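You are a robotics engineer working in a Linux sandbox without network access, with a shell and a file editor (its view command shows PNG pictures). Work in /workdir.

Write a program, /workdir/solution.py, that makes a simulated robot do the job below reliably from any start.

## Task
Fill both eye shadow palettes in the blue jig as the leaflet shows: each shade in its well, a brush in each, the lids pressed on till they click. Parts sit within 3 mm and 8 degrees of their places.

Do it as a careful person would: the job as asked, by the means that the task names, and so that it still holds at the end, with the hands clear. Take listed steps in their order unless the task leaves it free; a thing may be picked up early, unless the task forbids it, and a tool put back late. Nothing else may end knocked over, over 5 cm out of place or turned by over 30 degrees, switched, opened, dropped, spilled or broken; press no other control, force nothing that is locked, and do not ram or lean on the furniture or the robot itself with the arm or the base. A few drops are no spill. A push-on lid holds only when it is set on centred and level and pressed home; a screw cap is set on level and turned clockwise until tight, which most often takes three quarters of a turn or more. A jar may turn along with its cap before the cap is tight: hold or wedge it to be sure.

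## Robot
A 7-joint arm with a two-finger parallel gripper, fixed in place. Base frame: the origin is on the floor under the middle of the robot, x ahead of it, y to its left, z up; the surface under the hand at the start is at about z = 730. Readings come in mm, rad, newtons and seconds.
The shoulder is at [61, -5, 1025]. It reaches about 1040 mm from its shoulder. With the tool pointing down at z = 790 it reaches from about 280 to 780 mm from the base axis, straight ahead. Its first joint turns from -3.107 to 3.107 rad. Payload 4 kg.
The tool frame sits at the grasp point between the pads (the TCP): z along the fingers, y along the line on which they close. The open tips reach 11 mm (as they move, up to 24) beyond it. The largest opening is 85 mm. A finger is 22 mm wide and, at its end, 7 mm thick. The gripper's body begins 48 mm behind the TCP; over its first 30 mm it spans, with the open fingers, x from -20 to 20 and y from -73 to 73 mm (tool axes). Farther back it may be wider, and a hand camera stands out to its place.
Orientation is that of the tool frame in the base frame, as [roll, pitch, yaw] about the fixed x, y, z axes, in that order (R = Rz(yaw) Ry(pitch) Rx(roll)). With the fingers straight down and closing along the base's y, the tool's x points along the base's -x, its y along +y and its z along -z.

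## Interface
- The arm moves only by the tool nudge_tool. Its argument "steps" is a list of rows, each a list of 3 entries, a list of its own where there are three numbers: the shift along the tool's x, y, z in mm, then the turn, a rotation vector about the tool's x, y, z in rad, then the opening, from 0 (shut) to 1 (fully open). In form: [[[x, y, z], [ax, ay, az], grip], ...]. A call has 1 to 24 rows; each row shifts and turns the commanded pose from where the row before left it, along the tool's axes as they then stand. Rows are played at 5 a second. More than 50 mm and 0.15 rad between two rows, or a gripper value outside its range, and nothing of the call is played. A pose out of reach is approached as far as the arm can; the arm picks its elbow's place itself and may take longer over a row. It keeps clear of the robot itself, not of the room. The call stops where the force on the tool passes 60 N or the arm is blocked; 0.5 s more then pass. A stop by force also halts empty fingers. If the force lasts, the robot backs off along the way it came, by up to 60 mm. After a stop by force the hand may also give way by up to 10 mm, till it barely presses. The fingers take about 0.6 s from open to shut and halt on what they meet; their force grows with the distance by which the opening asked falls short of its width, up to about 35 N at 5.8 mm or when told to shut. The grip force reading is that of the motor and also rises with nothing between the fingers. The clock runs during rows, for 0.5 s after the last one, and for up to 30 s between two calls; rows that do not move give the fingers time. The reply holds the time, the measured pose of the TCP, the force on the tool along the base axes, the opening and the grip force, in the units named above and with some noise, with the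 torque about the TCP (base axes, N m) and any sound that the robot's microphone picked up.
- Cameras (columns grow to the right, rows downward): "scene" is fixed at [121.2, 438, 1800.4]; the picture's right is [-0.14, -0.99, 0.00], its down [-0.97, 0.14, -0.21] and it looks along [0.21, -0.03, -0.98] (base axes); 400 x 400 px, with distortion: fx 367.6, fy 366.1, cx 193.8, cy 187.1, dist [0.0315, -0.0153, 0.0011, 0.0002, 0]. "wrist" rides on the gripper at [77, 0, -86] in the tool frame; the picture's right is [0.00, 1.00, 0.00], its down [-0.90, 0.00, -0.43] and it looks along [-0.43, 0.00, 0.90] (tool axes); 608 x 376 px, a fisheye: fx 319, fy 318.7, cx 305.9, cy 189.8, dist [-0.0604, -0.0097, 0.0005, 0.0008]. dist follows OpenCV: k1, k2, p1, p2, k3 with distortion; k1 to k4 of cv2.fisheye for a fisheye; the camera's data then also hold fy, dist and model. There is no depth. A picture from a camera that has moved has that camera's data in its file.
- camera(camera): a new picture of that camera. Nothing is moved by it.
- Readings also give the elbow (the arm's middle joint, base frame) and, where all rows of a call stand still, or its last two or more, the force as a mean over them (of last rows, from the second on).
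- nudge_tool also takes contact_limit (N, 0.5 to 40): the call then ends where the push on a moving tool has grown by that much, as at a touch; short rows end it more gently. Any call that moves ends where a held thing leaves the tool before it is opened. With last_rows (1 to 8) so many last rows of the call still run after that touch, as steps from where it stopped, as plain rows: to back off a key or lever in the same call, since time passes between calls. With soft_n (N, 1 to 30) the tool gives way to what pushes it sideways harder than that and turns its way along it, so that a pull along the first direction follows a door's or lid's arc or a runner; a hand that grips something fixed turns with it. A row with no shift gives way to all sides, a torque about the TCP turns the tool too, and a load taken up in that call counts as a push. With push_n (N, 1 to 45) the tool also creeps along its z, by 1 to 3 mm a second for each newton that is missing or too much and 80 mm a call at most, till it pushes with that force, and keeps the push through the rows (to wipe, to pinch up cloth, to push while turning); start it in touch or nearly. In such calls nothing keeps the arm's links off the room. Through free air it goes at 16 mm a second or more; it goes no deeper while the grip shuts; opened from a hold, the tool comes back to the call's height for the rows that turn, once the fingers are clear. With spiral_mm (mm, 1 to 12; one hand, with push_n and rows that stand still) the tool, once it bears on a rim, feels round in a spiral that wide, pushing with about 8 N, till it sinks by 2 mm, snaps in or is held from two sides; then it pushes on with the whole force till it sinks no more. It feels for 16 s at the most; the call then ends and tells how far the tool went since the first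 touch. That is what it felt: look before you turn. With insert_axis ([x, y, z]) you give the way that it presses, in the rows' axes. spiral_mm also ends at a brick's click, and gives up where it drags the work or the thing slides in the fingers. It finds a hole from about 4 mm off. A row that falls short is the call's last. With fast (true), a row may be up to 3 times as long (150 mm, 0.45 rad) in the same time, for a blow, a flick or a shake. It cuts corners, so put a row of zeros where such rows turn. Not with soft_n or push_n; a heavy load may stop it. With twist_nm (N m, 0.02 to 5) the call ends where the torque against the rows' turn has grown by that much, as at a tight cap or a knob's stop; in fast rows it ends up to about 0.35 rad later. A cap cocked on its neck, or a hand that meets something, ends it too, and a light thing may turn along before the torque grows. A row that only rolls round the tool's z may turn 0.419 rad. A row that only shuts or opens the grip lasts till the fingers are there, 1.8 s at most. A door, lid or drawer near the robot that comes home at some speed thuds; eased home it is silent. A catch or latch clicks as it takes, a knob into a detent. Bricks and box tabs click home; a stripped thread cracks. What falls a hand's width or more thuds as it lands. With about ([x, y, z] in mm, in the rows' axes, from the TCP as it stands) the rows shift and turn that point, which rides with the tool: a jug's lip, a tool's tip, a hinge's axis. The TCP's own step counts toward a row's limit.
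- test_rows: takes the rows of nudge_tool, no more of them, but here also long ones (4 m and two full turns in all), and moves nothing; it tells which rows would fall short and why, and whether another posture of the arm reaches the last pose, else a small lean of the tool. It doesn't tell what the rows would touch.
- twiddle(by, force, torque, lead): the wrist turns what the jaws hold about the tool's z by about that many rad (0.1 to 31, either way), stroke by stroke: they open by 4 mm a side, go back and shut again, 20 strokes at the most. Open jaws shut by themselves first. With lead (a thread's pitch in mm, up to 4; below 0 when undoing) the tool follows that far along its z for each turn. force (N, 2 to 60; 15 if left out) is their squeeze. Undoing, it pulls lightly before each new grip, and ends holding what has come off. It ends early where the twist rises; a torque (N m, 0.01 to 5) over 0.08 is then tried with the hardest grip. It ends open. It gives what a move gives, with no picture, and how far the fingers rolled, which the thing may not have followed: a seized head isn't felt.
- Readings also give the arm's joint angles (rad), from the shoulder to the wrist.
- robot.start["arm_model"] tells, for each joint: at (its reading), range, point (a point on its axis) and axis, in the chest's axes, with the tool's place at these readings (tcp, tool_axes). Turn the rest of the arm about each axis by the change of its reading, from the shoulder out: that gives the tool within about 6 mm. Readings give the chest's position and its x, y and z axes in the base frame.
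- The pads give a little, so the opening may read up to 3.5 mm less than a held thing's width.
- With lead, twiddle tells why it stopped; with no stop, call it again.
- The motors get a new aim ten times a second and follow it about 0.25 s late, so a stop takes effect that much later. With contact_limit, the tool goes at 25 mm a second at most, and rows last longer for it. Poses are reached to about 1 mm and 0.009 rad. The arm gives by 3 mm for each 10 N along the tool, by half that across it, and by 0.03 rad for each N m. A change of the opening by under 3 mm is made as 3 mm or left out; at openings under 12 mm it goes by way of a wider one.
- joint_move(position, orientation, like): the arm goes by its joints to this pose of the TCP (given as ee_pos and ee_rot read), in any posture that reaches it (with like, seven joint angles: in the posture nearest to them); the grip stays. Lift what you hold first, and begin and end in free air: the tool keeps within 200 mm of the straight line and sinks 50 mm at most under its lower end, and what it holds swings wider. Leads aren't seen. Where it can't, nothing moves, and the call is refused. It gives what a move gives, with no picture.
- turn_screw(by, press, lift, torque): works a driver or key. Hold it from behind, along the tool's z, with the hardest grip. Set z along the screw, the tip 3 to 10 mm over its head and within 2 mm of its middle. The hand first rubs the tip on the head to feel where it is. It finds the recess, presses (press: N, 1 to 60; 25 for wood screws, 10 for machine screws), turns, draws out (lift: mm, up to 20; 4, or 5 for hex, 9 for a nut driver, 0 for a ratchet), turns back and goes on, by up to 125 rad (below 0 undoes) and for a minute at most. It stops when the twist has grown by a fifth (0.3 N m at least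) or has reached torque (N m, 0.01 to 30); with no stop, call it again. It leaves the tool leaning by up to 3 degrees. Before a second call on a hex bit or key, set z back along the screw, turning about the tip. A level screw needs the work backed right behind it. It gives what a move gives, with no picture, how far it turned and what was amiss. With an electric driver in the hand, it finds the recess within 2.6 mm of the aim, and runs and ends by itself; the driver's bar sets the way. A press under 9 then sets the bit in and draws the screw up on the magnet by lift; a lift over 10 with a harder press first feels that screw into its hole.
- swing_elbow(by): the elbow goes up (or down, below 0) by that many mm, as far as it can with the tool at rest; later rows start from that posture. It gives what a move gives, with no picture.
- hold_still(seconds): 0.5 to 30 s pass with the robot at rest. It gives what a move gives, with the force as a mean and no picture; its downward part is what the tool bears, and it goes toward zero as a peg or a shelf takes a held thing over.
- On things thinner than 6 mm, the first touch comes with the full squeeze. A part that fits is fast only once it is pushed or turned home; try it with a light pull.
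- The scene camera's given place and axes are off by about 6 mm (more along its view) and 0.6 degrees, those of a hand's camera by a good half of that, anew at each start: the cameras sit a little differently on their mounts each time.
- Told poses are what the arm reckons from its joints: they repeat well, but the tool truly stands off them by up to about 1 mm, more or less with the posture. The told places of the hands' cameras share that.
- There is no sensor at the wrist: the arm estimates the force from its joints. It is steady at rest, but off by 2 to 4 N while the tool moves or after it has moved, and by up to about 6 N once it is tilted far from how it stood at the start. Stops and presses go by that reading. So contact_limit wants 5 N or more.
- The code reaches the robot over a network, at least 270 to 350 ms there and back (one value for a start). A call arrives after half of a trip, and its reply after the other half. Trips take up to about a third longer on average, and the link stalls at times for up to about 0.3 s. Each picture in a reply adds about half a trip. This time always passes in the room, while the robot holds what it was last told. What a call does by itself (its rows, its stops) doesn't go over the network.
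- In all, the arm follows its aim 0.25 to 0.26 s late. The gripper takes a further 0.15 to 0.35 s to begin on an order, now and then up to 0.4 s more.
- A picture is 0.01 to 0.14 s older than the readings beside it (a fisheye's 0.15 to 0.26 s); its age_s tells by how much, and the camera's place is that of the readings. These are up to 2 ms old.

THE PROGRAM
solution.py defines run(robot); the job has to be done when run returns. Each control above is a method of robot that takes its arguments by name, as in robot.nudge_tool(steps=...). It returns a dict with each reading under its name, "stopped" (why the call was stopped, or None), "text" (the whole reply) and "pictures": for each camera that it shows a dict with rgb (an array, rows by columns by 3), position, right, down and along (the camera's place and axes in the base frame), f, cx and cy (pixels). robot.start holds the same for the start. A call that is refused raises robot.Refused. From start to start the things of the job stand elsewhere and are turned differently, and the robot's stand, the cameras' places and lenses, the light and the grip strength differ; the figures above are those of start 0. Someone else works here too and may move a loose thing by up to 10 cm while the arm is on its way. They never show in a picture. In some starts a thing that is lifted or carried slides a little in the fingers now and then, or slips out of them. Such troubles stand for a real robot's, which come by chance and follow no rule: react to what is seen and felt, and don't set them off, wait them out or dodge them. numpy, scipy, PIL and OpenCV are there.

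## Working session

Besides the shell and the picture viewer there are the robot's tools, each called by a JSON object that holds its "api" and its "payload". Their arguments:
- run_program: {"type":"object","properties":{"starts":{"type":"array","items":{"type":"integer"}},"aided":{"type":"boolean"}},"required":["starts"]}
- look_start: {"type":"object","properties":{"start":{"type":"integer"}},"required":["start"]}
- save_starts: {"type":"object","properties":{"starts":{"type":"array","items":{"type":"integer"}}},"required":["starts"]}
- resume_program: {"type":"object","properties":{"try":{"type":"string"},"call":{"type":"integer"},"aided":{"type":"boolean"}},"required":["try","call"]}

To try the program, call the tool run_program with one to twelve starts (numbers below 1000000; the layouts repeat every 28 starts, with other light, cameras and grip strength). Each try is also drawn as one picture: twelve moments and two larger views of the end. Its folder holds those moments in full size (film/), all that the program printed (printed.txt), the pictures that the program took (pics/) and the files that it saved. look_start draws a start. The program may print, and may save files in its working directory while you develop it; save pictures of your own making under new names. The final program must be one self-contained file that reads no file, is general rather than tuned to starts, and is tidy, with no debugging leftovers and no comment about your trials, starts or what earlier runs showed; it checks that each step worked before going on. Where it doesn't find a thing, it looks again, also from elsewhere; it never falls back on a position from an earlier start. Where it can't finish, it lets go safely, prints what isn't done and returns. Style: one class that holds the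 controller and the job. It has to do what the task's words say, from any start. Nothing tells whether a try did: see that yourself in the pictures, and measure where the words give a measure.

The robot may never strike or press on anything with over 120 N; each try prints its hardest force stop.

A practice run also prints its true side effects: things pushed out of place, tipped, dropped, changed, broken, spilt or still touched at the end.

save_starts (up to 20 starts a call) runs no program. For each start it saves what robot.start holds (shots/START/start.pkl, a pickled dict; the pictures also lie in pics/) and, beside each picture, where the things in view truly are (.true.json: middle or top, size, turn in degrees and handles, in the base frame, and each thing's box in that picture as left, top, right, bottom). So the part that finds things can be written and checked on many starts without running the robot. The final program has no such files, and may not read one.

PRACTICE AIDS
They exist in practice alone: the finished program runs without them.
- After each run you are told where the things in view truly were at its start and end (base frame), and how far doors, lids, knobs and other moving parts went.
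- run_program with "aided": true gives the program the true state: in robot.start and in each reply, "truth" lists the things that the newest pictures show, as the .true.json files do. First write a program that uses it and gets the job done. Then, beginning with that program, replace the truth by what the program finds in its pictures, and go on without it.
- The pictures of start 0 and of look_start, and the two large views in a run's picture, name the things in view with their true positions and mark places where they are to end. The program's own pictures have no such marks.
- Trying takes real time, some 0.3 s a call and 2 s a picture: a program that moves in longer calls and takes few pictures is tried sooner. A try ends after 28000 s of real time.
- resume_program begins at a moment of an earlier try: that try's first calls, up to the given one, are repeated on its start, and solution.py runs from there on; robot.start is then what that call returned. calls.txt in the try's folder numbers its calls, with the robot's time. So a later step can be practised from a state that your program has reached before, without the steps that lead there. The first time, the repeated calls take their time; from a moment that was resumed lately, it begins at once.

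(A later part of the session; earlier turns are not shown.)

```bash
cd /workdir && ls && cat build.sh && cat devtail.py && cat exp3.py && cat src/00_head.py src/10_geometry.py src/20_arm.py
```

```text
__pycache__
build.sh
dev.py
devtail.py
ed.py
exp1.py
exp2.py
exp3.py
exp4.py
geo.py
job.py
off.py
pics
runs
shots
solution.py
src
st.py
start0
tmp
tr.sh
#!/bin/bash
# build.sh [experiment.py]
cd /workdir; cat src/*.py > job.py
if [ -n "$1" ]; then cat job.py devtail.py $1 > solution.py; else cp job.py solution.py; fi
python3 -c "import ast;ast.parse(open('solution.py').read())"

# ---- development only
import pickle, time
class Dev(PaletteJob):
    def __init__(s, robot):
        s.log=[]; s.tag=''; s.trace=open('trace.txt','w')
        super().__init__(robot)
    def say(s,*a):
        print(*[np.round(x,2).tolist() if isinstance(x,(np.ndarray,float,np.floating)) else x for x in a],file=s.trace); s.trace.flush()
    def look(s):
        import inspect
        cam=s.robot.camera
        def spy(**k):
            r=cam(**k); s.truth=r.get('truth'); return r
        rob=s.robot; s.robot=SimpleNamespace(camera=spy)
        try: v=super().look()
        finally: s.robot=rob
        v.tag=s.tag or '<'.join(f.function for f in inspect.stack()[1:4]); v.truth=s.truth; v.part=getattr(s,'cur',None); v.poses={p.name:None if p.pose is None else p.pose.copy() for p in s.parts}; v.held=None if s.held is None else s.held_pose(); v.index=len(s.log); s.log.append(v); s.say('LOOK',v.index,v.tag); return v
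    def move(s,point,*a,**k):
        why=super().move(point,*a,**k); r=s.reply
        s.say('  mv',r['t'],np.array(point,float),'h',np.degrees(s.heading),'l',s.lean,'err',s.tcp-point,np.degrees(np.subtract(s.heading_and_lean(s.axes,s.heading),(s.heading,s.lean))),'F',r['force'],'o',r['opening'],r['gripper_force'],'q',np.array(r['joint angles']),(why or '')[:70],[l for l in r['text'].split('\n') if 'heard' in l] or '')
        return why
    def fit(s,views,outline,pose,*a,**k):
        p,sh=super().fit(views,outline,pose,*a,**k)
        if not getattr(s,'quiet',0): s.say('  fit',[v.index for v in views],getattr(outline,'__name__',''),p[:3],np.degrees(p[3:]),'moved',(p-pose)[:3],'share',sh)
        return p,sh
    def dump(s):
        out=[]
        for v in s.log:
            d=dict(vars(v)); d['rgb']=cv2.imencode('.png',v.rgb.astype(np.uint8))[1]; d['seen']=None; out.append(d)
        pickle.dump(dict(views=out,state={k:getattr(s,k,None) for k in ('mount','jig','table','shoulder','parts','rest','to_tall','to_edge')}),open('log.pkl','wb'))
    def survey(s,*a):
        s.quiet=1
        try: super().survey(*a)
        finally: s.quiet=0
        s.say('SURVEY missing',[p.name for p in s.parts if p.pose is None])
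    def press_lid(s,p):
        r=super().press_lid(p); s.say('NOTE click',r); return r
    def bring(s,p):
        s.cur=p.name; s.say('BRING',p.name); return super().bring(p)
    def plan_grip(s,p):
        g=super().plan_grip(p); s.say('  grip',g.point,np.degrees(g.heading),g.lean,g.gap,g.rough); return g
import traceback
def run(robot):
    s=Dev(robot)
    try:
        s.find_jig(); s.survey(s.calibrate())
        for p in s.parts:
            for k in range(2):
                try:
                    s.bring(p)
                except RuntimeError as e:
                    print(p.name,e); s.say('FAIL',p.name,e)
                    s.look()
                    if s.held: s.let_go()
                    s.rise_to(70); break
                if p.done: break
    finally: s.dump()
"""Fill two eye shadow palettes in the blue jig and press their lids on.

Lengths are in mm and angles in rad, in the base frame. A thing's pose is [x, y, z, roll, pitch, yaw]
of the middle of its underside, with its own x along its length. The hand's heading is the way that
its camera looks; the fingers close across it.
"""
from types import SimpleNamespace

import cv2
import numpy as np
from scipy import ndimage
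from scipy.optimize import linear_sum_assignment
from scipy.spatial.transform import Rotation

UP = np.array([0.0, 0.0, 1.0])

# The robot.
FULL_GAP = 85.0
CAMERA_AT = np.array([77.0, 0.0, -86.0])
WRIST_BACK = 310.0
ARM_SPAN = 712.0
TABLE_GUESS = 730.0
FINGER_HALF, FINGER_THICK = 11.0, 8.0
HAND_BALLS = np.array([(0, 0, 15, 20), (0, 45, -45, 25), (0, -45, -45, 25), (0, 0, -120, 42), (0, 0, -220, 50),
                       (80, 0, -100, 35)], float)

# The jig; its x runs to the right and its y away from the label.
JIG_HALF = (115.0, 87.0)
JIG_THICK = 6.0
SCREW_AT = (108.0, 80.0)
SCREW_RADIUS = 3.8
NEST_Y = 45.0

# A case; the wells lie toward its +y and the brush slot toward its -y.
CASE_HALF = (96.0, 28.0)
LEDGE, DECK, DECK_INSET = 6.0, 10.0, 2.2
WELL_PITCH, WELL_Y, WELL_FLOOR = 30.0, 9.4, 6.0
SLOT_Y, SLOT_FLOOR = -15.4, 6.5

# The other parts.
PAN_RADIUS, PAN_HEIGHT, POWDER_RADIUS = 13.0, 8.0, 12.0
BRUSH_HALF, HANDLE_END, FERRULE_END, BRUSH_REST = (64.5, 3.8), 41.6, 51.5, 9.2
LID_HEIGHT, LID_WALL, SKIRT_HEIGHT = 11.0, 1.4, 9.0

# How the parts are handled: heights of their undersides, and how far each sinks into its place.
CARRY_HEIGHT, BRUSH_DROP, MOST_LEAN = 28.0, 6.8, 0.7
LEAD_IN = {"case": 5.0, "pan": 4.0, "lid": 4.0}

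# What the leaflet shows: each case's nest and its shades from left to right.
LEAFLET = {
    "black": (NEST_Y, ("grey", "green", "teal", "blue", "purple", "black")),
    "white": (-NEST_Y, ("cream", "gold", "orange", "pink", "red", "brown")),
}

# Red, green and blue as multiples of the table's.
SHADES = {
    "grey": (0.79, 0.81, 0.84), "green": (0.51, 1.0, 0.5), "teal": (0.36, 1.1, 1.09),
    "blue": (0.39, 0.61, 1.2), "purple": (0.83, 0.5, 1.09), "black": (0.39, 0.38, 0.38),
    "cream": (1.6, 1.56, 1.36), "gold": (1.41, 1.14, 0.5), "orange": (1.53, 0.85, 0.35),
    "pink": (1.6, 1.0, 1.16), "red": (1.22, 0.38, 0.35), "brown": (0.7, 0.49, 0.36),
}
HANDLE_COLOUR = (1.3, 0.95, 0.82)

# Weights of red, green and blue that bring a kind of edge out.
BLUE = np.array([-1.0, 0.0, 1.0])
LIGHT = np.array([0.45, 0.9, 0.15])
GOLD = np.array([0.7, 0.3, -1.0])
SALMON = np.array([1.4, -0.8, -0.6])


class PaletteJob:
    """Drives the arm, reads the pictures and does the job."""

    def __init__(self, robot):
        self.robot = robot
        self.note(robot.start)
        self.aim = self.tcp.copy()
        self.aim_axes = self.axes.copy()
        self.gap = min(self.opening, FULL_GAP)
        self.shoulder = np.add(robot.start["chest position"], robot.start["arm_model"]["point"][1])
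        self.shoulder[:2] = robot.start["arm_model"]["point"][0][:2]
        self.heading = self.lean = 0.0
        self.table = TABLE_GUESS
        self.mount = np.zeros(6)
        self.jig = self.rest = self.to_tall = self.to_edge = self.held = None
        self.parts = self.list_parts()

    # ------------------------------------------------------------------ geometry

    @staticmethod
    def unit(angle):
        return np.array([np.cos(angle), np.sin(angle), 0.0 * angle])

    @staticmethod
    def wrap(angle, period=2 * np.pi):
        return (angle + period / 2) % period - period / 2

    @staticmethod
    def turn_of(pose):
        return Rotation.from_euler("xyz", pose[3:6]).as_matrix()

    def to_base(self, pose, points):
        return np.asarray(points, float) @ self.turn_of(pose).T + pose[:3]

    def to_local(self, pose, points):
        return (np.asarray(points, float) - pose[:3]) @ self.turn_of(pose)

    @staticmethod
    def hand_axes(heading, lean):
        """The tool's axes; with lean above 0 the fingers point forward along the heading."""
        return Rotation.from_euler("ZY", np.stack([heading, np.pi - lean], -1)).as_matrix()

    def heading_and_lean(self, axes, near):
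        heading = near + self.wrap(np.arctan2(-axes[0, 1], axes[1, 1]) - near)
        return heading, np.arcsin(axes[:, 2] @ self.unit(heading))

    @staticmethod
    def tip_length(gap):
        """How far the finger tips reach beyond the TCP; they swing on links 57 mm long."""
        return np.sqrt(57.15 ** 2 - (gap / 2 - 5.3) ** 2) - 33.2

    def bearing(self, point):
        return np.arctan2(point[..., 1] - self.shoulder[1], point[..., 0] - self.shoulder[0])

    def unwind(self, heading, point):
        """The value of a heading that lies within the last joint's range at this point."""
        middle = self.bearing(point) - np.pi
        return middle + self.wrap(heading - middle)

    def stretch(self, point, heading, lean):
        """The distance from the shoulder to the wrist for this pose of the hand."""
        return np.linalg.norm(point - WRIST_BACK * self.hand_axes(heading, lean)[..., 2] - self.shoulder, axis=-1)

    def within_reach(self, point, heading, lean=0.0):
        """The point, drawn toward the robot as far as the arm needs."""
        point = np.array(point, float)
        while self.stretch(point, heading, lean) > ARM_SPAN and np.hypot(*point[:2]) > 300:
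            point -= 5 * self.unit(self.bearing(point))
        return point

    # ------------------------------------------------------------------ the arm

    def note(self, reply):
        self.reply = reply
        self.tcp = np.array(reply["ee_pos"], float)
        self.axes = Rotation.from_euler("xyz", reply["ee_rot"]).as_matrix()
        self.opening = reply["opening"]

    def move(self, point, heading=None, lean=None, step=45.0, rest=0, **limits):
        """Go straight to a pose. Returns why the arm stopped short, or None."""
        heading = self.heading if heading is None else heading
        lean = self.lean if lean is None else lean
        start = np.r_[self.aim, self.heading, self.lean]
        way = np.r_[point, heading, lean] - start
        count = int(np.ceil(max(1, np.linalg.norm(way[:3]) / step, np.linalg.norm(way[3:]) / 0.13)))
        poses = [start + way * min(i / count, 1) for i in range(1, count + rest + 1)]
        for first in range(0, len(poses), 24):
            rows = []
            for pose in poses[first:first + 24]:
                axes = self.hand_axes(*pose[3:])
                turn = Rotation.from_matrix(self.aim_axes.T @ axes).as_rotvec()
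                rows.append([((pose[:3] - self.aim) @ self.aim_axes).tolist(), turn.tolist(), self.gap / FULL_GAP])
                self.aim, self.aim_axes, (self.heading, self.lean) = pose[:3], axes, pose[3:]
            self.note(self.robot.nudge_tool(steps=rows, **limits))
            if self.reply["stopped"] or np.linalg.norm(self.tcp - self.aim) > 8:
                self.adopt_pose(turned=bool(np.abs(way[3:]).max() > 0.02))
                return self.reply["stopped"] or "the arm fell short"
        return None

    def adopt_pose(self, turned):
        """After a stop the next rows begin where the tool stands."""
        self.aim = self.tcp.copy()
        if turned:
            self.aim_axes = self.axes.copy()
            self.heading, self.lean = self.heading_and_lean(self.axes, self.heading)

    def go(self, point, heading=None, lean=None, rest=0):
        """A move through free air, which has to arrive."""
        why = self.move(point, heading, lean, rest=rest)
        if why:
            raise RuntimeError(f"a move was stopped ({why})")

    def take_posture(self, bearing):
        """Bring the arm by its joints into its plain posture: elbow up, hand high and pointing down."""
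        point = self.shoulder + 450 * self.unit(bearing)
        heading = bearing - 0.6
        turn = Rotation.from_matrix(self.hand_axes(heading, 0.0)).as_euler("xyz")
        try:
            self.robot.joint_move(position=point.tolist(), orientation=turn.tolist(),
                                  like=[float(bearing), 0.3, 0.0, 1.55, 0.0, 1.28, np.pi - 0.6])
        except self.robot.Refused:
            heading = self.bearing(self.tcp) + self.reply["joint angles"][6] - np.pi
        self.heading = heading
        self.come_to_rest()
        self.adopt_pose(turned=True)

    def come_to_rest(self):
        self.note(self.robot.hold_still(seconds=0.5))

    def trim(self, gain):
        """Shift the pose that the arm is taken to aim at toward the one it reads, so the next move makes up for it."""
        self.aim = self.aim + gain * (self.tcp - self.aim)
        turn = Rotation.from_matrix(self.aim_axes.T @ self.axes).as_rotvec()
        self.aim_axes = self.aim_axes @ Rotation.from_rotvec(gain * turn).as_matrix()

    def settle(self, point, heading, lean):
        """Go to a pose; make up for what the arm misses by till it reads the pose closely."""
        for _ in range(3):
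            self.go(point, heading, lean, rest=3)
            turn = Rotation.from_matrix(self.aim_axes.T @ self.axes).magnitude()
            if np.linalg.norm((point - self.tcp)[:2]) < 0.35 and turn < 0.004:
                return
            self.trim(0.8)

    def rise_to(self, height):
        """Go straight up till the TCP is at least this far above the table."""
        if self.aim[2] < self.table + height - 1:
            self.go(np.r_[self.aim[:2], self.table + height])

    def set_gap(self, gap):
        self.gap = float(np.clip(gap, 0, FULL_GAP))
        self.move(self.aim)

    def feel_down(self, point, limit=6.0, step=0.8):
        """Sink slowly toward a point till something is felt; tells whether it was."""
        return self.move(point, step=step, contact_limit=limit) is not None
```

```bash
cd /workdir && cat src/30_camera.py src/40_jig.py
```

```text
    # ------------------------------------------------------------------ pictures

    def look(self):
        """A picture of the wrist camera, placed by the tool's pose."""
        self.come_to_rest()
        view = self.view_of(self.robot.camera(camera="wrist")["pictures"]["wrist"])
        view.tcp, view.tool, view.opening = self.tcp, self.axes, self.opening
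        self.place_camera(view, self.mount)
        self.mask_hand(view)
        return view

    @staticmethod
    def view_of(picture):
        rgb = np.asarray(picture["rgb"], np.float32)
        axes = np.array([picture["right"], picture["down"], picture["along"]], float)
        return SimpleNamespace(
            rgb=rgb, seen=np.ones(rgb.shape[:2], np.uint8), origin=np.array(picture["position"], float),
            axes=axes, told_axes=axes, fisheye=picture.get("model") == "fisheye",
            focal=np.array([picture["f"], picture.get("fy", picture["f"])]),
            centre=np.array([picture["cx"], picture["cy"]]), dist=np.r_[picture.get("dist", []), np.zeros(5)])

    @staticmethod
    def place_camera(view, mount):
        """Apply the camera's shift (tool axes) and turn (its own axes) on its mount."""
        view.origin = view.tcp + view.tool @ (CAMERA_AT + mount[:3])
        view.axes = Rotation.from_rotvec(mount[3:]).as_matrix() @ view.told_axes

    def mask_hand(self, view):
        """Mark the gripper and the dark corners of the picture as not seen."""
        half, tip = view.opening / 2, self.tip_length(view.opening)
        pad = 11.5, [(half, tip), (half + 7, tip), (half + 16, tip - 32), (half, tip - 38)]
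        links = 20, [(half, tip - 40), (half + 32, tip - 46), (72, -64), (half / 2, -64)]
        body = 24, [(0, -50), (45, -50), (45, -64), (0, -64)]
        for side in (-1, 1):
            for width, shape in (pad, links, body):
                corners = np.array([(x, side * y, z) for x in (-width, width) for y, z in shape])
                pixels = self.project(view, view.tcp + corners @ view.tool.T)
                cv2.fillConvexPoly(view.seen, cv2.convexHull(pixels.round().astype(np.int32)), 0)
        rows, columns = np.indices(view.seen.shape)
        view.seen[np.hypot(columns - view.centre[0], rows - view.centre[1]) > 0.96 * view.focal[0]] = 0
        view.seen = cv2.erode(view.seen, np.ones((3, 3), np.uint8), borderValue=0)

    @staticmethod
    def project(view, points):
        x, y, z = np.moveaxis((points - view.origin) @ view.axes.T, -1, 0)
        k = view.dist
        if view.fisheye:
            off = np.hypot(x, y) + 1e-9
            angle = np.minimum(np.arctan2(off, z), 1.5)
            scale = angle * np.polyval([k[3], k[2], k[1], k[0], 1], angle ** 2) / off
            flat = x * scale, y * scale
        else:
            x, y = np.clip([x / z, y / z], -1.2, 1.2)
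            r2 = x * x + y * y
            scale = np.polyval([k[4], k[1], k[0], 1], r2)
            flat = (x * scale + 2 * k[2] * x * y + k[3] * (r2 + 2 * x * x),
                    y * scale + 2 * k[3] * x * y + k[2] * (r2 + 2 * y * y))
        return np.stack(flat, -1) * view.focal + view.centre

    @staticmethod
    def sample(view, pixels):
        """The colours at a grid of pixels, and which of them are seen."""
        pixels = pixels.astype(np.float32)
        return (cv2.remap(view.rgb, pixels, None, cv2.INTER_CUBIC),
                cv2.remap(view.seen, pixels, None, cv2.INTER_NEAREST) > 0)

    def grid(self, pose, half, cell):
        """Points on a level sheet round a pose: columns run along its x, rows along its y."""
        x, y = np.meshgrid(*[np.arange(-(h // cell), h // cell + 1) * cell for h in half])
        return self.to_base(pose, np.stack([x, y, 0 * x], -1))

    def from_above(self, view, points):
        return self.sample(view, self.project(view, points))

    def best_places(self, inside, outside, points, half, rim=0.0, count=1):
        """Where a shape matches two maps best, over all turns: a list of (score, pose).

        The shape is a box, its rim alone, or a disc if its halves are equal. It is to cover the map inside and
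        to be surrounded by the map outside; a full match scores 1.
        """
        along = points[0, 1] - points[0, 0]
        cell, base_yaw = np.linalg.norm(along), np.arctan2(along[1], along[0])
        disc = half[0] == half[1]
        span = np.arange(-((np.hypot(*half) + 14) // cell), (np.hypot(*half) + 14) // cell + 1) * cell
        x, y = np.meshgrid(span, span)
        best, turns = np.full(inside.shape, -np.inf, np.float32), np.zeros(inside.shape)
        for turn in np.linspace(0, np.pi, 1 if disc else 72, endpoint=False):
            out = np.hypot(x, y) - half[0] if disc else np.maximum(
                np.abs(x * np.cos(turn) + y * np.sin(turn)) - half[0],
                np.abs(y * np.cos(turn) - x * np.sin(turn)) - half[1])
            zones = (np.abs(out) < rim, np.abs(np.abs(out) - rim - 7) < 3) if rim else (out < 0, np.abs(out - 7) < 4)
            score = -1 + sum(cv2.filter2D(chart.astype(np.float32), -1, zone / zone.sum(),
                                          borderType=cv2.BORDER_CONSTANT)
                             for chart, zone in zip((inside, outside), zones))
            turns[score > best] = turn
            best = np.maximum(best, score)
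        found = []
        for _ in range(count):
            at = np.unravel_index(best.argmax(), best.shape)
            pose = np.r_[points[at], 0, 0, base_yaw + turns[at]]
            found.append((float(best[at]), pose))
            best[(np.abs(self.to_local(pose, points)[..., :2]) < np.add(half, 8)).all(-1)] = -np.inf
        return found

    @staticmethod
    def split(tone):
        """A tone's brightness, and how far it is from grey."""
        light = tone.mean(-1)
        return light, np.linalg.norm(tone - light[..., None], axis=-1)

    def tones(self, view, points):
        """The log of a view's colours at a grid, as multiples of the bare table's nearby; and what is seen."""
        rgb, seen = self.from_above(view, points)
        tone = np.log(np.maximum(rgb, 0) + 4)
        light, hue = self.split(tone)
        pale = seen & (hue < 0.14) & (light > 4.0)
        if pale.sum() < 50:
            return tone, np.zeros_like(seen)
        tone -= np.median(tone[pale], 0)
        cell = np.linalg.norm(points[0, 1] - points[0, 0])
        for blur, tolerance in ((60, 0.3), (25, 0.15)):
            light, hue = self.split(tone)
            bare = (seen & (np.abs(light) < tolerance) & (hue < 0.06))[..., None].astype(np.float32)
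            sums = cv2.GaussianBlur(np.dstack([tone * bare, bare]), (0, 0), blur / cell)
            tone -= sums[..., :3] / (sums[..., 3:] + 0.03)
        return tone, seen

    def chart(self, views, centre, half, cell):
        """The views, merged into one map of tones from above; odd marks what none of them takes for table."""
        points = self.grid(np.r_[centre[:2], self.table + 8, 0, 0, self.jig[5]], half, cell)
        tones, seen = (np.array(part) for part in zip(*[self.tones(view, points) for view in views]))
        weights = seen * np.array([(1e5 / np.sum((points - view.origin) ** 2, -1)) ** 3 for view in views])
        tone = (tones * weights[..., None]).sum(0) / (weights.sum(0)[..., None] + 1e-9)
        marks = ndimage.gaussian_filter(np.minimum(np.abs(tones).max(-1), 0.25) * seen, (0, 4 / cell, 4 / cell))
        odd = ((marks > 0.07) & seen).sum(0) > 0.75 * seen.sum(0)
        return SimpleNamespace(points=points, tone=tone, seen=seen.any(0), odd=odd)

    def likeness(self, tone, colour, light_spread=0.2, hue_spread=0.13, shadow=0.0):
        """How much tones look like a colour, which may lie in a shadow that deep; from 0 to 1."""
        light, hue = self.split(tone - np.log(colour))
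        light = light - np.clip(light, -shadow, 0)
        return np.exp(-0.5 * ((light / light_spread) ** 2 + (hue / hue_spread) ** 2))

    # ------------------------------------------------------------------ fitting outlines

    @staticmethod
    def circle(x, y, z, radius, count):
        """Edge points and their directions; the inside is on the left, seen from above."""
        angles = np.linspace(0, 2 * np.pi, count, endpoint=False)
        out = np.stack([np.cos(angles), np.sin(angles), 0 * angles], -1)
        return np.array([x, y, z]) + radius * out, np.cross(UP, out)

    def box_outline(self, half, profile, eye, margin, inner=False, spacing=3.0):
        """The silhouette of a box's four walls from the eye. profile lists corners as (outward, height)."""
        profile = np.asarray(profile, float)
        points, directions = [], []
        for side in range(4):
            out, along = self.unit(side * np.pi / 2), self.unit((side + 1) * np.pi / 2)
            reach, length = half[side % 2] + profile[:, 0], half[1 - side % 2] - margin
            slant = (reach - eye @ out) / (eye[2] - profile[:, 1])
            pick = slant.argmin() if inner else slant.argmax()
            steps = np.linspace(-length, length, int(2 * length / spacing) + 1)[:, None]
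            points.append(reach[pick] * out + profile[pick, 1] * UP + steps * along)
            directions.append(np.ones_like(steps) * (-along if inner else along))
        return np.vstack(points), np.vstack(directions)

    def find_edges(self, view, pose, outline, reach):
        """Search across an outline for the steepest fall of its tint; with no tint, for the first change of colour.

        Returns the model points that are in view, the edge's pixels and normals, and which are clear.
        """
        parts = outline(self.to_local(pose, view.origin))
        points, directions = (np.vstack([part[i] for part in parts]) for i in (0, 1))
        tints = np.vstack([np.tile(part[2], (len(part[0]), 1)) for part in parts])
        pixels = self.project(view, self.to_base(pose, points))
        along = self.project(view, self.to_base(pose, points + 0.1 * directions)) - pixels
        along /= np.linalg.norm(along, axis=1, keepdims=True)
        normals = np.stack([-along[:, 1], along[:, 0]], -1)
        offsets = np.arange(-reach - 1, reach + 1.01, 0.25)
        lines = pixels[:, None] + offsets[:, None] * normals[:, None]
        colours, seen = zip(*[self.sample(view, lines + shift * along[:, None]) for shift in (-1, 0, 1)])
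        colours = np.mean(colours, 0)
        if tints.any():
            level = np.einsum("ntc,nc->nt", colours, tints)
        else:
            change = np.linalg.norm(colours - colours[:, :4].mean(1, keepdims=True), axis=-1)
            level = -60 * np.tanh(np.maximum.accumulate(change, 1) / 60)
        fall = -4 * ndimage.gaussian_filter1d(level, 2.0, axis=1, order=1, mode="nearest")
        rank = fall * np.exp(-0.5 * (offsets / reach) ** 2) * seen[1]
        peak = rank[:, 2:-2].argmax(1) + 2
        index = np.arange(len(peak))
        for _ in range(3):
            peak = np.clip(peak + np.sign(fall[index, peak + 1] - fall[index, peak - 1]).astype(int)
                           * (np.maximum(fall[index, peak + 1], fall[index, peak - 1]) > fall[index, peak]),
                           1, len(offsets) - 2)
        before, top, after = (fall[index, peak + i] for i in (-1, 0, 1))
        fine = 0.125 * np.clip((before - after) / np.minimum(before - 2 * top + after, -1e-6), -1, 1)
        clear = (top > 4) & (top >= np.maximum(before, after)) & seen[1][index, peak]
        visible = seen[1][:, np.abs(offsets) <= 2].all(1)
        edges = pixels + (offsets[peak] + fine)[:, None] * normals
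        return points[visible], edges[visible], normals[visible], clear[visible]

    def fit(self, views, outline, pose, slack, reaches, mount_slack=None):
        """Move a pose till its outline lies on the edges in the views.

        slack tells how far each entry may be off, reaches how far (px) each round searches. With mount_slack
        the camera's mount is fitted too, and always by how much blur swells the outline. Returns the pose and
        the share of the outline that was matched.
        """
        prior = np.r_[pose, self.mount, 0.0]
        spread = np.r_[slack, np.zeros(6) if mount_slack is None else mount_slack, 0.4]
        free = np.flatnonzero(spread)
        state, share = prior.copy(), 0.0

        def misses(trial):
            if mount_slack is not None:
                for view in views:
                    self.place_camera(view, trial[6:12])
            return trial[12] + np.concatenate([
                ((self.project(view, self.to_base(trial, points)) - edges) * normals).sum(1)
                for view, (points, edges, normals, _) in zip(views, found)])

        for reach in reaches:
            found = [self.find_edges(view, state, outline, reach) for view in views]
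            clear = np.concatenate([part[3] for part in found])
            if clear.sum() < 12:
                return np.array(pose, float), 0.0
            miss = misses(state)
            slopes = np.stack([(misses(state + 1e-3 * spread * np.eye(13)[i]) - miss) / 1e-3 for i in free], 1)
            for scale in (reach, reach / 2, reach / 4, reach / 6, reach / 6):
                weights = clear / (1 + (miss / max(scale, 0.6)) ** 2) ** 2
                drift = (state - prior)[free] / spread[free]
                step = np.linalg.solve(slopes.T @ (weights[:, None] * slopes) + np.eye(len(free)),
                                       -slopes.T @ (weights * miss) - drift)
                state[free] += step * spread[free]
                state[12] = np.clip(state[12], -1.2, 1.2)
                miss = misses(state)
            share = float(np.mean(clear & (np.abs(miss) < 1.0)))
        self.mount = state[6:12]
        return state[:6], share
    # ------------------------------------------------------------------ the jig

    def jig_outline(self, eye):
        plate = self.box_outline(JIG_HALF, [(0, 0), (0, JIG_THICK)], eye, margin=10, spacing=8) + (BLUE,)
        screws = [self.circle(x * SCREW_AT[0], y * SCREW_AT[1], JIG_THICK + 0.2, SCREW_RADIUS, 16) + (-BLUE,)
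                  for x in (-1, 1) for y in (-1, 1)]
        return [plate] + screws

    def spot_jig(self, view):
        """The best guess at the jig in one picture, and how well it matches."""
        points = self.grid(np.r_[view.origin[:2], self.table + JIG_THICK, 0, 0, 0], (800, 800), 5)
        rgb, seen = self.from_above(view, points)
        blue = seen & (rgb @ BLUE > 0.2 * (rgb[..., 0] + rgb[..., 2] + 20))
        score, pose = self.best_places(blue, ~blue, points, JIG_HALF)[0]
        pose[2] = self.table
        return score, pose

    def face_jig(self, view, pose):
        """Turn the jig's pose so that its white label is in front."""
        strip = np.stack(np.meshgrid(np.linspace(-25, 25, 11), np.linspace(-85, -73, 7), JIG_THICK), -1)[:, :, 0]
        poses = [pose, pose + [0, 0, 0, 0, 0, np.pi]]
        blues = [np.mean(self.from_above(view, self.to_base(option, strip))[0] @ BLUE) for option in poses]
        return poses[int(np.argmin(blues))]

    def find_jig(self):
        """Take a hint from the fixed camera, then look for the jig with the wrist camera."""
        score, hint = self.spot_jig(self.view_of(self.robot.start["pictures"]["scene"]))
        first = self.bearing(hint if score > 0.2 else self.tcp)
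        self.take_posture(first)
        for bearing in first + np.array([0, 0.5, -0.5, 1.0, -1.0]):
            point = self.shoulder + 470 * self.unit(bearing)
            point[2] = self.table + 250
            self.go(point, bearing - 0.4)
            view = self.look()
            score, pose = self.spot_jig(view)
            if score > 0.65:
                pose, share = self.fit([view], self.jig_outline, pose, [10, 10, 5, 0, 0, 0.1], (10, 5, 3))
                if share > 0.5:
                    pose[2] = self.table
                    self.jig = self.face_jig(view, pose)
                    return
        raise RuntimeError("the blue jig was not found")

    def look_from(self, x, y, height, turn):
        """A picture with the camera over a point of the jig's frame, turned from looking along its x."""
        spot = self.to_base(self.jig, [x, y, height])
        heading = self.unwind(self.jig[5] + turn, spot)
        self.go(self.within_reach(spot + CAMERA_AT[0] * self.unit(heading), heading), heading, 0.0)
        return self.look()

    def calibrate(self):
        """Feel the jig's height; fit its place and the camera's mount to views from several sides."""
        views = [self.look_from(-110, 0, 170, 0), self.look_from(-105, 0, 100, 0)]
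        self.go(self.to_base(self.jig, [0, 0, JIG_THICK + 12 + self.tip_length(self.opening)]))
        if not self.feel_down(self.aim - 24 * UP):
            raise RuntimeError("the jig was not felt under the fingers")
        self.come_to_rest()
        self.table = self.tcp[2] - self.tip_length(self.opening) - JIG_THICK
        self.jig[2] = self.table
        self.go(self.aim + 60 * UP)
        views += [self.look_from(-60, 60, 150, -np.pi / 4), self.look_from(0, 85, 130, -np.pi / 2),
                  self.look_from(105, 0, 100, np.pi), self.look_from(110, 0, 170, np.pi)]
        self.jig, share = self.fit(views, self.jig_outline, self.jig, [10, 10, 0, 0, 0, 0.1], (14, 8, 4, 2, 2),
                                   mount_slack=[5, 5, 8, 0.008, 0.008, 0.008])
        if share < 0.6:
            raise RuntimeError("the wrist camera could not be calibrated on the jig")
        return views
```

```bash
cd /workdir && cat src/50_parts.py src/60_plan.py
```

```text
    # ------------------------------------------------------------------ finding the parts

    def list_parts(self):
        """The parts in the order of the work. Each one's place is given in the frame of the jig or its case."""
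        def part(name, kind, half, height, bite, place, case=None, colour=None):
            return SimpleNamespace(name=name, kind=kind, half=half, height=height, bite=bite, place=place,
                                   case=case, colour=colour, pose=None, done=False)

        cases, pans, brushes, lids = [], [], [], []
        for colour, (nest, shades) in LEAFLET.items():
            case = part(f"{colour} case", "case", CASE_HALF, DECK, 1.8, (0, nest, JIG_THICK), colour=colour)
            cases.append(case)
            pans += [part(f"{shade} pan", "pan", (PAN_RADIUS, PAN_RADIUS), PAN_HEIGHT, 3.8,
                          ((well - 2.5) * WELL_PITCH, WELL_Y, WELL_FLOOR), case, shade)
                     for well, shade in enumerate(shades)]
            brushes.append(part(f"brush of the {colour} case", "brush", BRUSH_HALF, 2 * BRUSH_HALF[1], 1.8,
                                (0, SLOT_Y, SLOT_FLOOR), case))
            lids.append(part(f"lid of the {colour} case", "lid", CASE_HALF, LID_HEIGHT, 3.0, (0, 0, LEDGE), case))
        return cases + pans + brushes + lids

    def candidates(self, part, chart, count):
        """The places in a chart that look most like a part: a list of (score, pose)."""
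        light, hue = self.split(chart.tone)
        bare = self.likeness(chart.tone, (1, 1, 1), 0.2, 0.1)
        half, rim = part.half, 0.0
        if part.kind == "pan":
            inside, half = self.likeness(chart.tone, SHADES[part.colour], 0.15, shadow=0.15), (10.0, 10.0)
            inside *= np.clip(np.abs(chart.tone).max(-1) / 0.15, 0, 1) ** 2
        elif part.kind == "case":
            inside = np.clip(light / 0.25 if part.colour == "white" else -light / 0.6, 0, 1) * (hue < 0.15)
        elif part.kind == "brush":
            inside, half = self.likeness(chart.tone, HANDLE_COLOUR, 0.3, 0.1), (HANDLE_END, 3.0)
        else:
            inside, rim = np.clip(chart.tone @ GOLD / 0.15, 0, 1), 3.0
        outside = (1 - inside) * (0.6 + 0.4 * bare)
        unseen = ~chart.seen
        found = self.best_places(np.where(unseen, 0.3, inside), np.where(unseen, 0.5, outside),
                                 chart.points, half, rim, count)
        for _, pose in found:
            pose[2] = self.table + (BRUSH_REST if part.kind == "brush" else 0.0)
        return found

    def brush_outline(self, eye):
        """The two sides of the handle and both ends of both ferrules."""
        radius = BRUSH_HALF[1]
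        facing = np.arctan2(eye[1], eye[2] - radius)
        edges = []
        for sign in (-1, 1):
            x = np.linspace(4 - HANDLE_END, HANDLE_END - 4, 26)
            angle = np.full_like(x, facing + sign * 1.55)
            edges.append((np.c_[x, radius * np.sin(angle), radius * (1 + np.cos(angle))],
                          np.tile([-sign, 0.0, 0.0], (len(x), 1)), SALMON))
            angle = facing + np.linspace(-0.6, 0.6, 5)
            for x, tint in ((HANDLE_END, -GOLD), (FERRULE_END, GOLD)):
                edges.append((np.c_[np.full(5, sign * x), radius * np.sin(angle), radius * (1 + np.cos(angle))],
                              sign * np.c_[np.zeros(5), np.cos(angle), -np.sin(angle)], tint))
        return edges

    def outline_of(self, part, over_jig=False):
        """A function that gives a part's edges as seen from an eye, each with the tint that falls across it."""
        def pan(_):
            shade = np.array(SHADES[part.colour])
            hue = shade - shade.mean()
            tint = {"black": -LIGHT, "grey": np.zeros(3)}.get(part.colour, 1.4 * hue / np.linalg.norm(hue))
            return [self.circle(0, 0, PAN_HEIGHT, POWDER_RADIUS, 72) + (tint,)]

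        def case(eye):
            tint = -BLUE if over_jig else LIGHT if part.colour == "white" else -LIGHT
            return [self.box_outline(CASE_HALF, [(0, 0), (0, LEDGE), (-DECK_INSET, DECK)], eye, 5) + (tint,)]

        def lid(eye):
            wall = [(out, height) for out in (0, -LID_WALL) for height in (0, SKIRT_HEIGHT)]
            return [self.box_outline(CASE_HALF, wall, eye, 5, inner) + (GOLD,)
                    for inner in ([False] if over_jig else [False, True])]

        return {"pan": pan, "case": case, "lid": lid, "brush": self.brush_outline}[part.kind]

    def shade_at(self, chart, pose):
        """The shade that the chart shows at a pose, if any."""
        disc = (np.linalg.norm((chart.points - pose[:3])[..., :2], axis=-1) < 7) & chart.seen
        if not disc.any():
            return None
        tone = np.median(chart.tone[disc], 0)
        likes = {name: self.likeness(tone, colour, shadow=0.4) for name, colour in SHADES.items()}
        return max(likes, key=likes.get) if max(likes.values()) > 0.2 else None

    def spot(self, part, chart, views, others, near=None):
        """The pose of a part that lies loose somewhere in a chart, apart from the others; or None.

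        With near, the chart is a close one and the part is expected at that pose.
        """
        pan = part.kind == "pan"
        guesses = self.candidates(part, chart, 6 if pan else 3)
        if pan and near is not None:
            guesses.append((0.5, near))
        best, best_merit = None, 0.0
        for score, guess in guesses:
            showing = [view for view in views if self.from_above(view, self.grid(guess, part.half, 9))[1].mean() > 0.5]
            if (score < 0.25 or not showing or any(np.linalg.norm(guess[:2] - other.pose[:2]) < 20 for other in others)
                    or self.to_tall is not None and self.read_map(self.to_tall, guess[None, :3])[0] < 16):
                continue
            showing.sort(key=lambda view: np.linalg.norm(view.origin - guess[:3]))
            pose, share = self.fit(showing[:3], self.outline_of(part), guess, [5, 5, 0, 0, 0, 0 if pan else 0.06],
                                   (10, 5, 3, 2))
            if share < (0.65 if pan and near is not None else 0.4) or pan and self.shade_at(chart, pose) != part.colour:
                continue
            merit = score + share - 0.2 * (self.room(pose[:3], self.table, part) < 0)
            if near is not None:
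                merit -= np.linalg.norm(pose[:2] - near[:2]) / 300
            if merit > best_merit:
                best, best_merit = pose, merit
        return best

    def face_case(self, view, pose):
        """Turn a case's pose so that its wells, which repeat along it, lie toward its +y."""
        ripples = []
        for side in (1, -1):
            x, y = np.meshgrid(np.arange(-2.5, 2.5, 0.02) * WELL_PITCH, side * np.arange(WELL_Y - 2, WELL_Y + 10))
            rgb, seen = self.from_above(view, self.to_base(pose, np.stack([x, y, DECK + 0 * x], -1)))
            slope = ndimage.gaussian_filter(np.log(np.maximum(rgb @ LIGHT, 0) + 8), (0.5, 1.5), order=(0, 1))
            ripples.append(np.abs(slope[ndimage.binary_erosion(seen, np.ones((1, 9)))]).mean())
        return pose + [0, 0, 0, 0, 0, 0 if ripples[0] > ripples[1] else np.pi]

    def survey(self, views=()):
        """Look over the whole table; find the parts that are still loose and map what stands in the way."""
        self.rise_to(170)
        self.gap = FULL_GAP
        views = list(views) + [self.look_from(x, y, 200, turn) for x, y, turn in (
            (-130, -70, np.pi), (-170, 70, np.pi), (0, 0, -np.pi / 2), (130, -90, 0), (200, 70, 0))]
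        chart = self.chart(views, self.jig, (660, 400), 2)
        loose = [part for part in self.parts if not part.done]
        for part in loose:
            part.pose = None
        # The grey pan is easily taken for a shadow, so it is sought among what all else leaves over.
        for part in sorted(loose, key=lambda part: part.colour == "grey"):
            if part.colour == "grey" and self.to_tall is None:
                self.map_table(chart)
            part.pose = self.spot(part, chart, views, [other for other in self.parts
                                                       if other.kind == part.kind and other.pose is not None])

    def map_table(self, chart):
        """Note the brush rest, and map the distances to the table's edge and to the tall things on it."""
        brushes = [part.pose for part in self.parts if part.kind == "brush" and part.pose is not None]
        if brushes:
            self.rest = np.r_[np.mean(brushes, 0)[:3], brushes[0][3:]]
        patches = ndimage.label(ndimage.binary_opening(chart.seen & ~chart.odd, iterations=4))[0]
        bare = patches == np.bincount(patches[patches > 0]).argmax()
        top = cv2.fillConvexPoly(np.zeros(bare.shape, np.uint8), cv2.convexHull(cv2.findNonZero(bare.view(np.uint8))), 1)
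        self.to_edge = 2 * ndimage.distance_transform_edt(top)
        tall = chart.odd & (self.to_edge > 12) & (self.room(chart.points, self.table) > 14)
        blobs = ndimage.label(ndimage.binary_opening(tall, iterations=2))[0]
        self.to_tall = 2 * ndimage.distance_transform_edt((blobs == 0) | (np.bincount(blobs.ravel())[blobs] < 500))

    # ------------------------------------------------------------------ keeping clear

    def room(self, points, level, ignore=None):
        """How far points are from the flat things whose tops lie above a level."""
        things = [(self.jig, JIG_HALF, JIG_THICK)]
        things += [(part.pose, part.half, part.height) for part in self.parts
                   if part is not ignore and part.pose is not None]
        if self.rest is not None and (ignore is None or ignore.kind != "brush"):
            things.append((self.rest, (55, 32), 4))
        room = np.full(points.shape[:-1], 200.0)
        for pose, half, height in things:
            if pose[2] + height > level:
                local = np.abs(self.to_local(pose * [1, 1, 1, 0, 0, 1], points)[..., :2])
                out = np.linalg.norm(local, axis=-1) - half[0] if half[0] == half[1] else np.linalg.norm(
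                    np.maximum(local - half, 0), axis=-1) + np.minimum((local - half).max(-1), 0)
                room = np.minimum(room, out)
        return room

    def read_map(self, distances, points):
        """The values of a map of the table under some points."""
        local = self.to_local(self.jig, points)
        cells = [local[..., 1 - axis] / 2 + size // 2 for axis, size in enumerate(distances.shape)]
        return ndimage.map_coordinates(distances, cells, order=1, mode="nearest")

    def hazard(self, poses):
        """A cost for each hand pose [x, y, z, heading, lean] that is near something tall or near the arm's limits."""
        points, headings, leans = poses[:, :3], poses[:, 3], poses[:, 4]
        balls = HAND_BALLS
        if self.held is not None and self.held.part.half[0] > 50:
            balls = np.vstack([balls] + [np.r_[self.held.offset + x * self.held.turn[:, 0], self.held.part.half[1]]
                                         for x in np.linspace(-0.85, 0.85, 5) * self.held.part.half[0]])
        spots = points[:, None] + np.einsum("nij,bj->nbi", self.hand_axes(headings, leans), balls[:, :3])
        near = np.clip(balls[:, 3] + 8 - self.read_map(self.to_tall, spots), 0, 60)
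        twist = np.abs(headings - self.bearing(points) + np.pi) - (np.pi - 0.4)
        return (((near / 12) ** 2).sum(1) + (np.maximum(twist, 0) / 0.03) ** 2
                + (np.maximum(self.stretch(points, headings, leans) - ARM_SPAN, 0) / 2) ** 2)

    def travel(self, point, heading, lean):
        """Cross the table to a pose, by way of the point and with the turn where they are safest."""
        start, goal = np.r_[self.aim, self.heading, self.lean], np.r_[point, heading, lean]
        routes = [[start, goal]]
        for x in range(-300, 301, 60):
            for y in range(-100, 101, 50):
                via = np.r_[self.to_base(self.jig, [x, y, 0])[:2], max(start[2], goal[2])]
                before, after = np.r_[via, start[3:]], np.r_[via, goal[3:]]
                routes += [[start, before, goal], [start, after, goal], [start, before, after, goal]]
        costs = []
        for route in routes:
            cost = len(route) / 2
            for first, last in zip(route, route[1:]):
                length = np.linalg.norm((last - first) * [1, 1, 1, 100, 200])
                cost += length / 100 * (1 + 3 * self.hazard(np.linspace(first, last, 16)).mean())
            costs.append(cost)
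        for pose in routes[int(np.argmin(costs))][1:]:
            self.go(pose[:3], *pose[3:])

    def plan_grip(self, part):
        """The best hand pose for taking a part where it lies, with the opening for it.

        A grip that is askew, far off the middle or much leaned is rough: it only serves to bring the part nearer.
        """
        width = 2 * part.half[1]
        if part.kind == "pan":
            ways = [(heading, 0.0, 0.0) for heading in self.jig[5] + np.arange(24) * np.pi / 12]
        else:
            aside = 0.0 if part.kind == "brush" else 10.0
            ways = [(part.pose[5] + flip, skew, back) for flip in (0, np.pi)
                    for skew in (0.0, -0.2, 0.2, -0.4, 0.4) for back in (aside, -0.3 * part.half[0], -0.6 * part.half[0])]
        yaws, skews, backs, leans = np.array([way + (lean,) for way in ways for lean in 0.08 * np.arange(-8, 4)]).T
        headings = self.unwind(yaws + skews, part.pose)
        axes = self.hand_axes(headings, leans)
        middles = part.pose[:3] - backs[:, None] * self.unit(yaws).T
        edge, slant = np.clip(25 * leans, -7, 7), np.abs(leans)
        heights = np.maximum(part.bite - 4 * slant, 1.8) + (FINGER_HALF - np.abs(edge)) * np.sin(slant)
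        points = middles + heights[:, None] * UP - edge[:, None] * axes[..., 0] - self.tip_length(width) * axes[..., 2]
        spans = (width + 2 * FINGER_HALF * np.abs(np.sin(skews))) / np.cos(skews)
        tips = [middles + x * self.unit(headings).T + side * (spans[:, None] / 2 + y) * axes[..., 1]
                for x in (-13, 0, 13) for y in (2, 2 + FINGER_THICK) for side in (-1, 1)]
        room = self.room(np.array(tips), part.pose[2] + part.bite, part).min(0)
        rough = (skews != 0) | (backs < 0) | (slant > MOST_LEAN)
        costs = (self.hazard(np.c_[points, headings, leans]) + np.maximum(10 - room, 0) ** 2 / 8
                 + 20 * np.maximum(1 - room, 0) + 12 * rough + 10 * np.abs(skews) + 10 * slant
                 + np.maximum(-backs, 0) / 30 + 0.15 * np.abs(headings - self.unwind(self.jig[5], self.jig)))
        best = int(np.argmin(costs))
        return SimpleNamespace(point=points[best], heading=headings[best], lean=leans[best], rough=bool(rough[best]),
                               gap=spans[best] + 2 * np.clip(room[best] / 2 + 2, 2.5, 6), span=spans[best])

    def free_place(self, part):
        """A pose on the bare table, well within reach, where the held part can be laid down and taken again."""
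        x, y = np.mgrid[-330:331:15, -180:181:15].reshape(2, -1)
        middles = self.to_base(self.jig, np.c_[x, y, 0 * x])
        rim = np.array([(a * part.half[0], b * part.half[1], 0) for a in np.linspace(-1, 1, 9) for b in (-1, 0, 1)])
        points = middles[:, None] + rim @ self.turn_of(self.jig).T
        room = np.min([self.room(points, self.table, part), self.read_map(self.to_edge, points),
                       self.read_map(self.to_tall, points) - 40], 0).min(1)
        far = np.linalg.norm((middles - self.shoulder)[:, :2], axis=1)
        costs = (np.maximum(35 - room, 0) ** 2 / 10 + np.maximum(np.abs(far - 520) - 130, 0)
                 + np.linalg.norm(middles - self.tcp, axis=1) / 50)
        return np.r_[middles[np.argmin(costs)], 0, 0, self.jig[5]]
```

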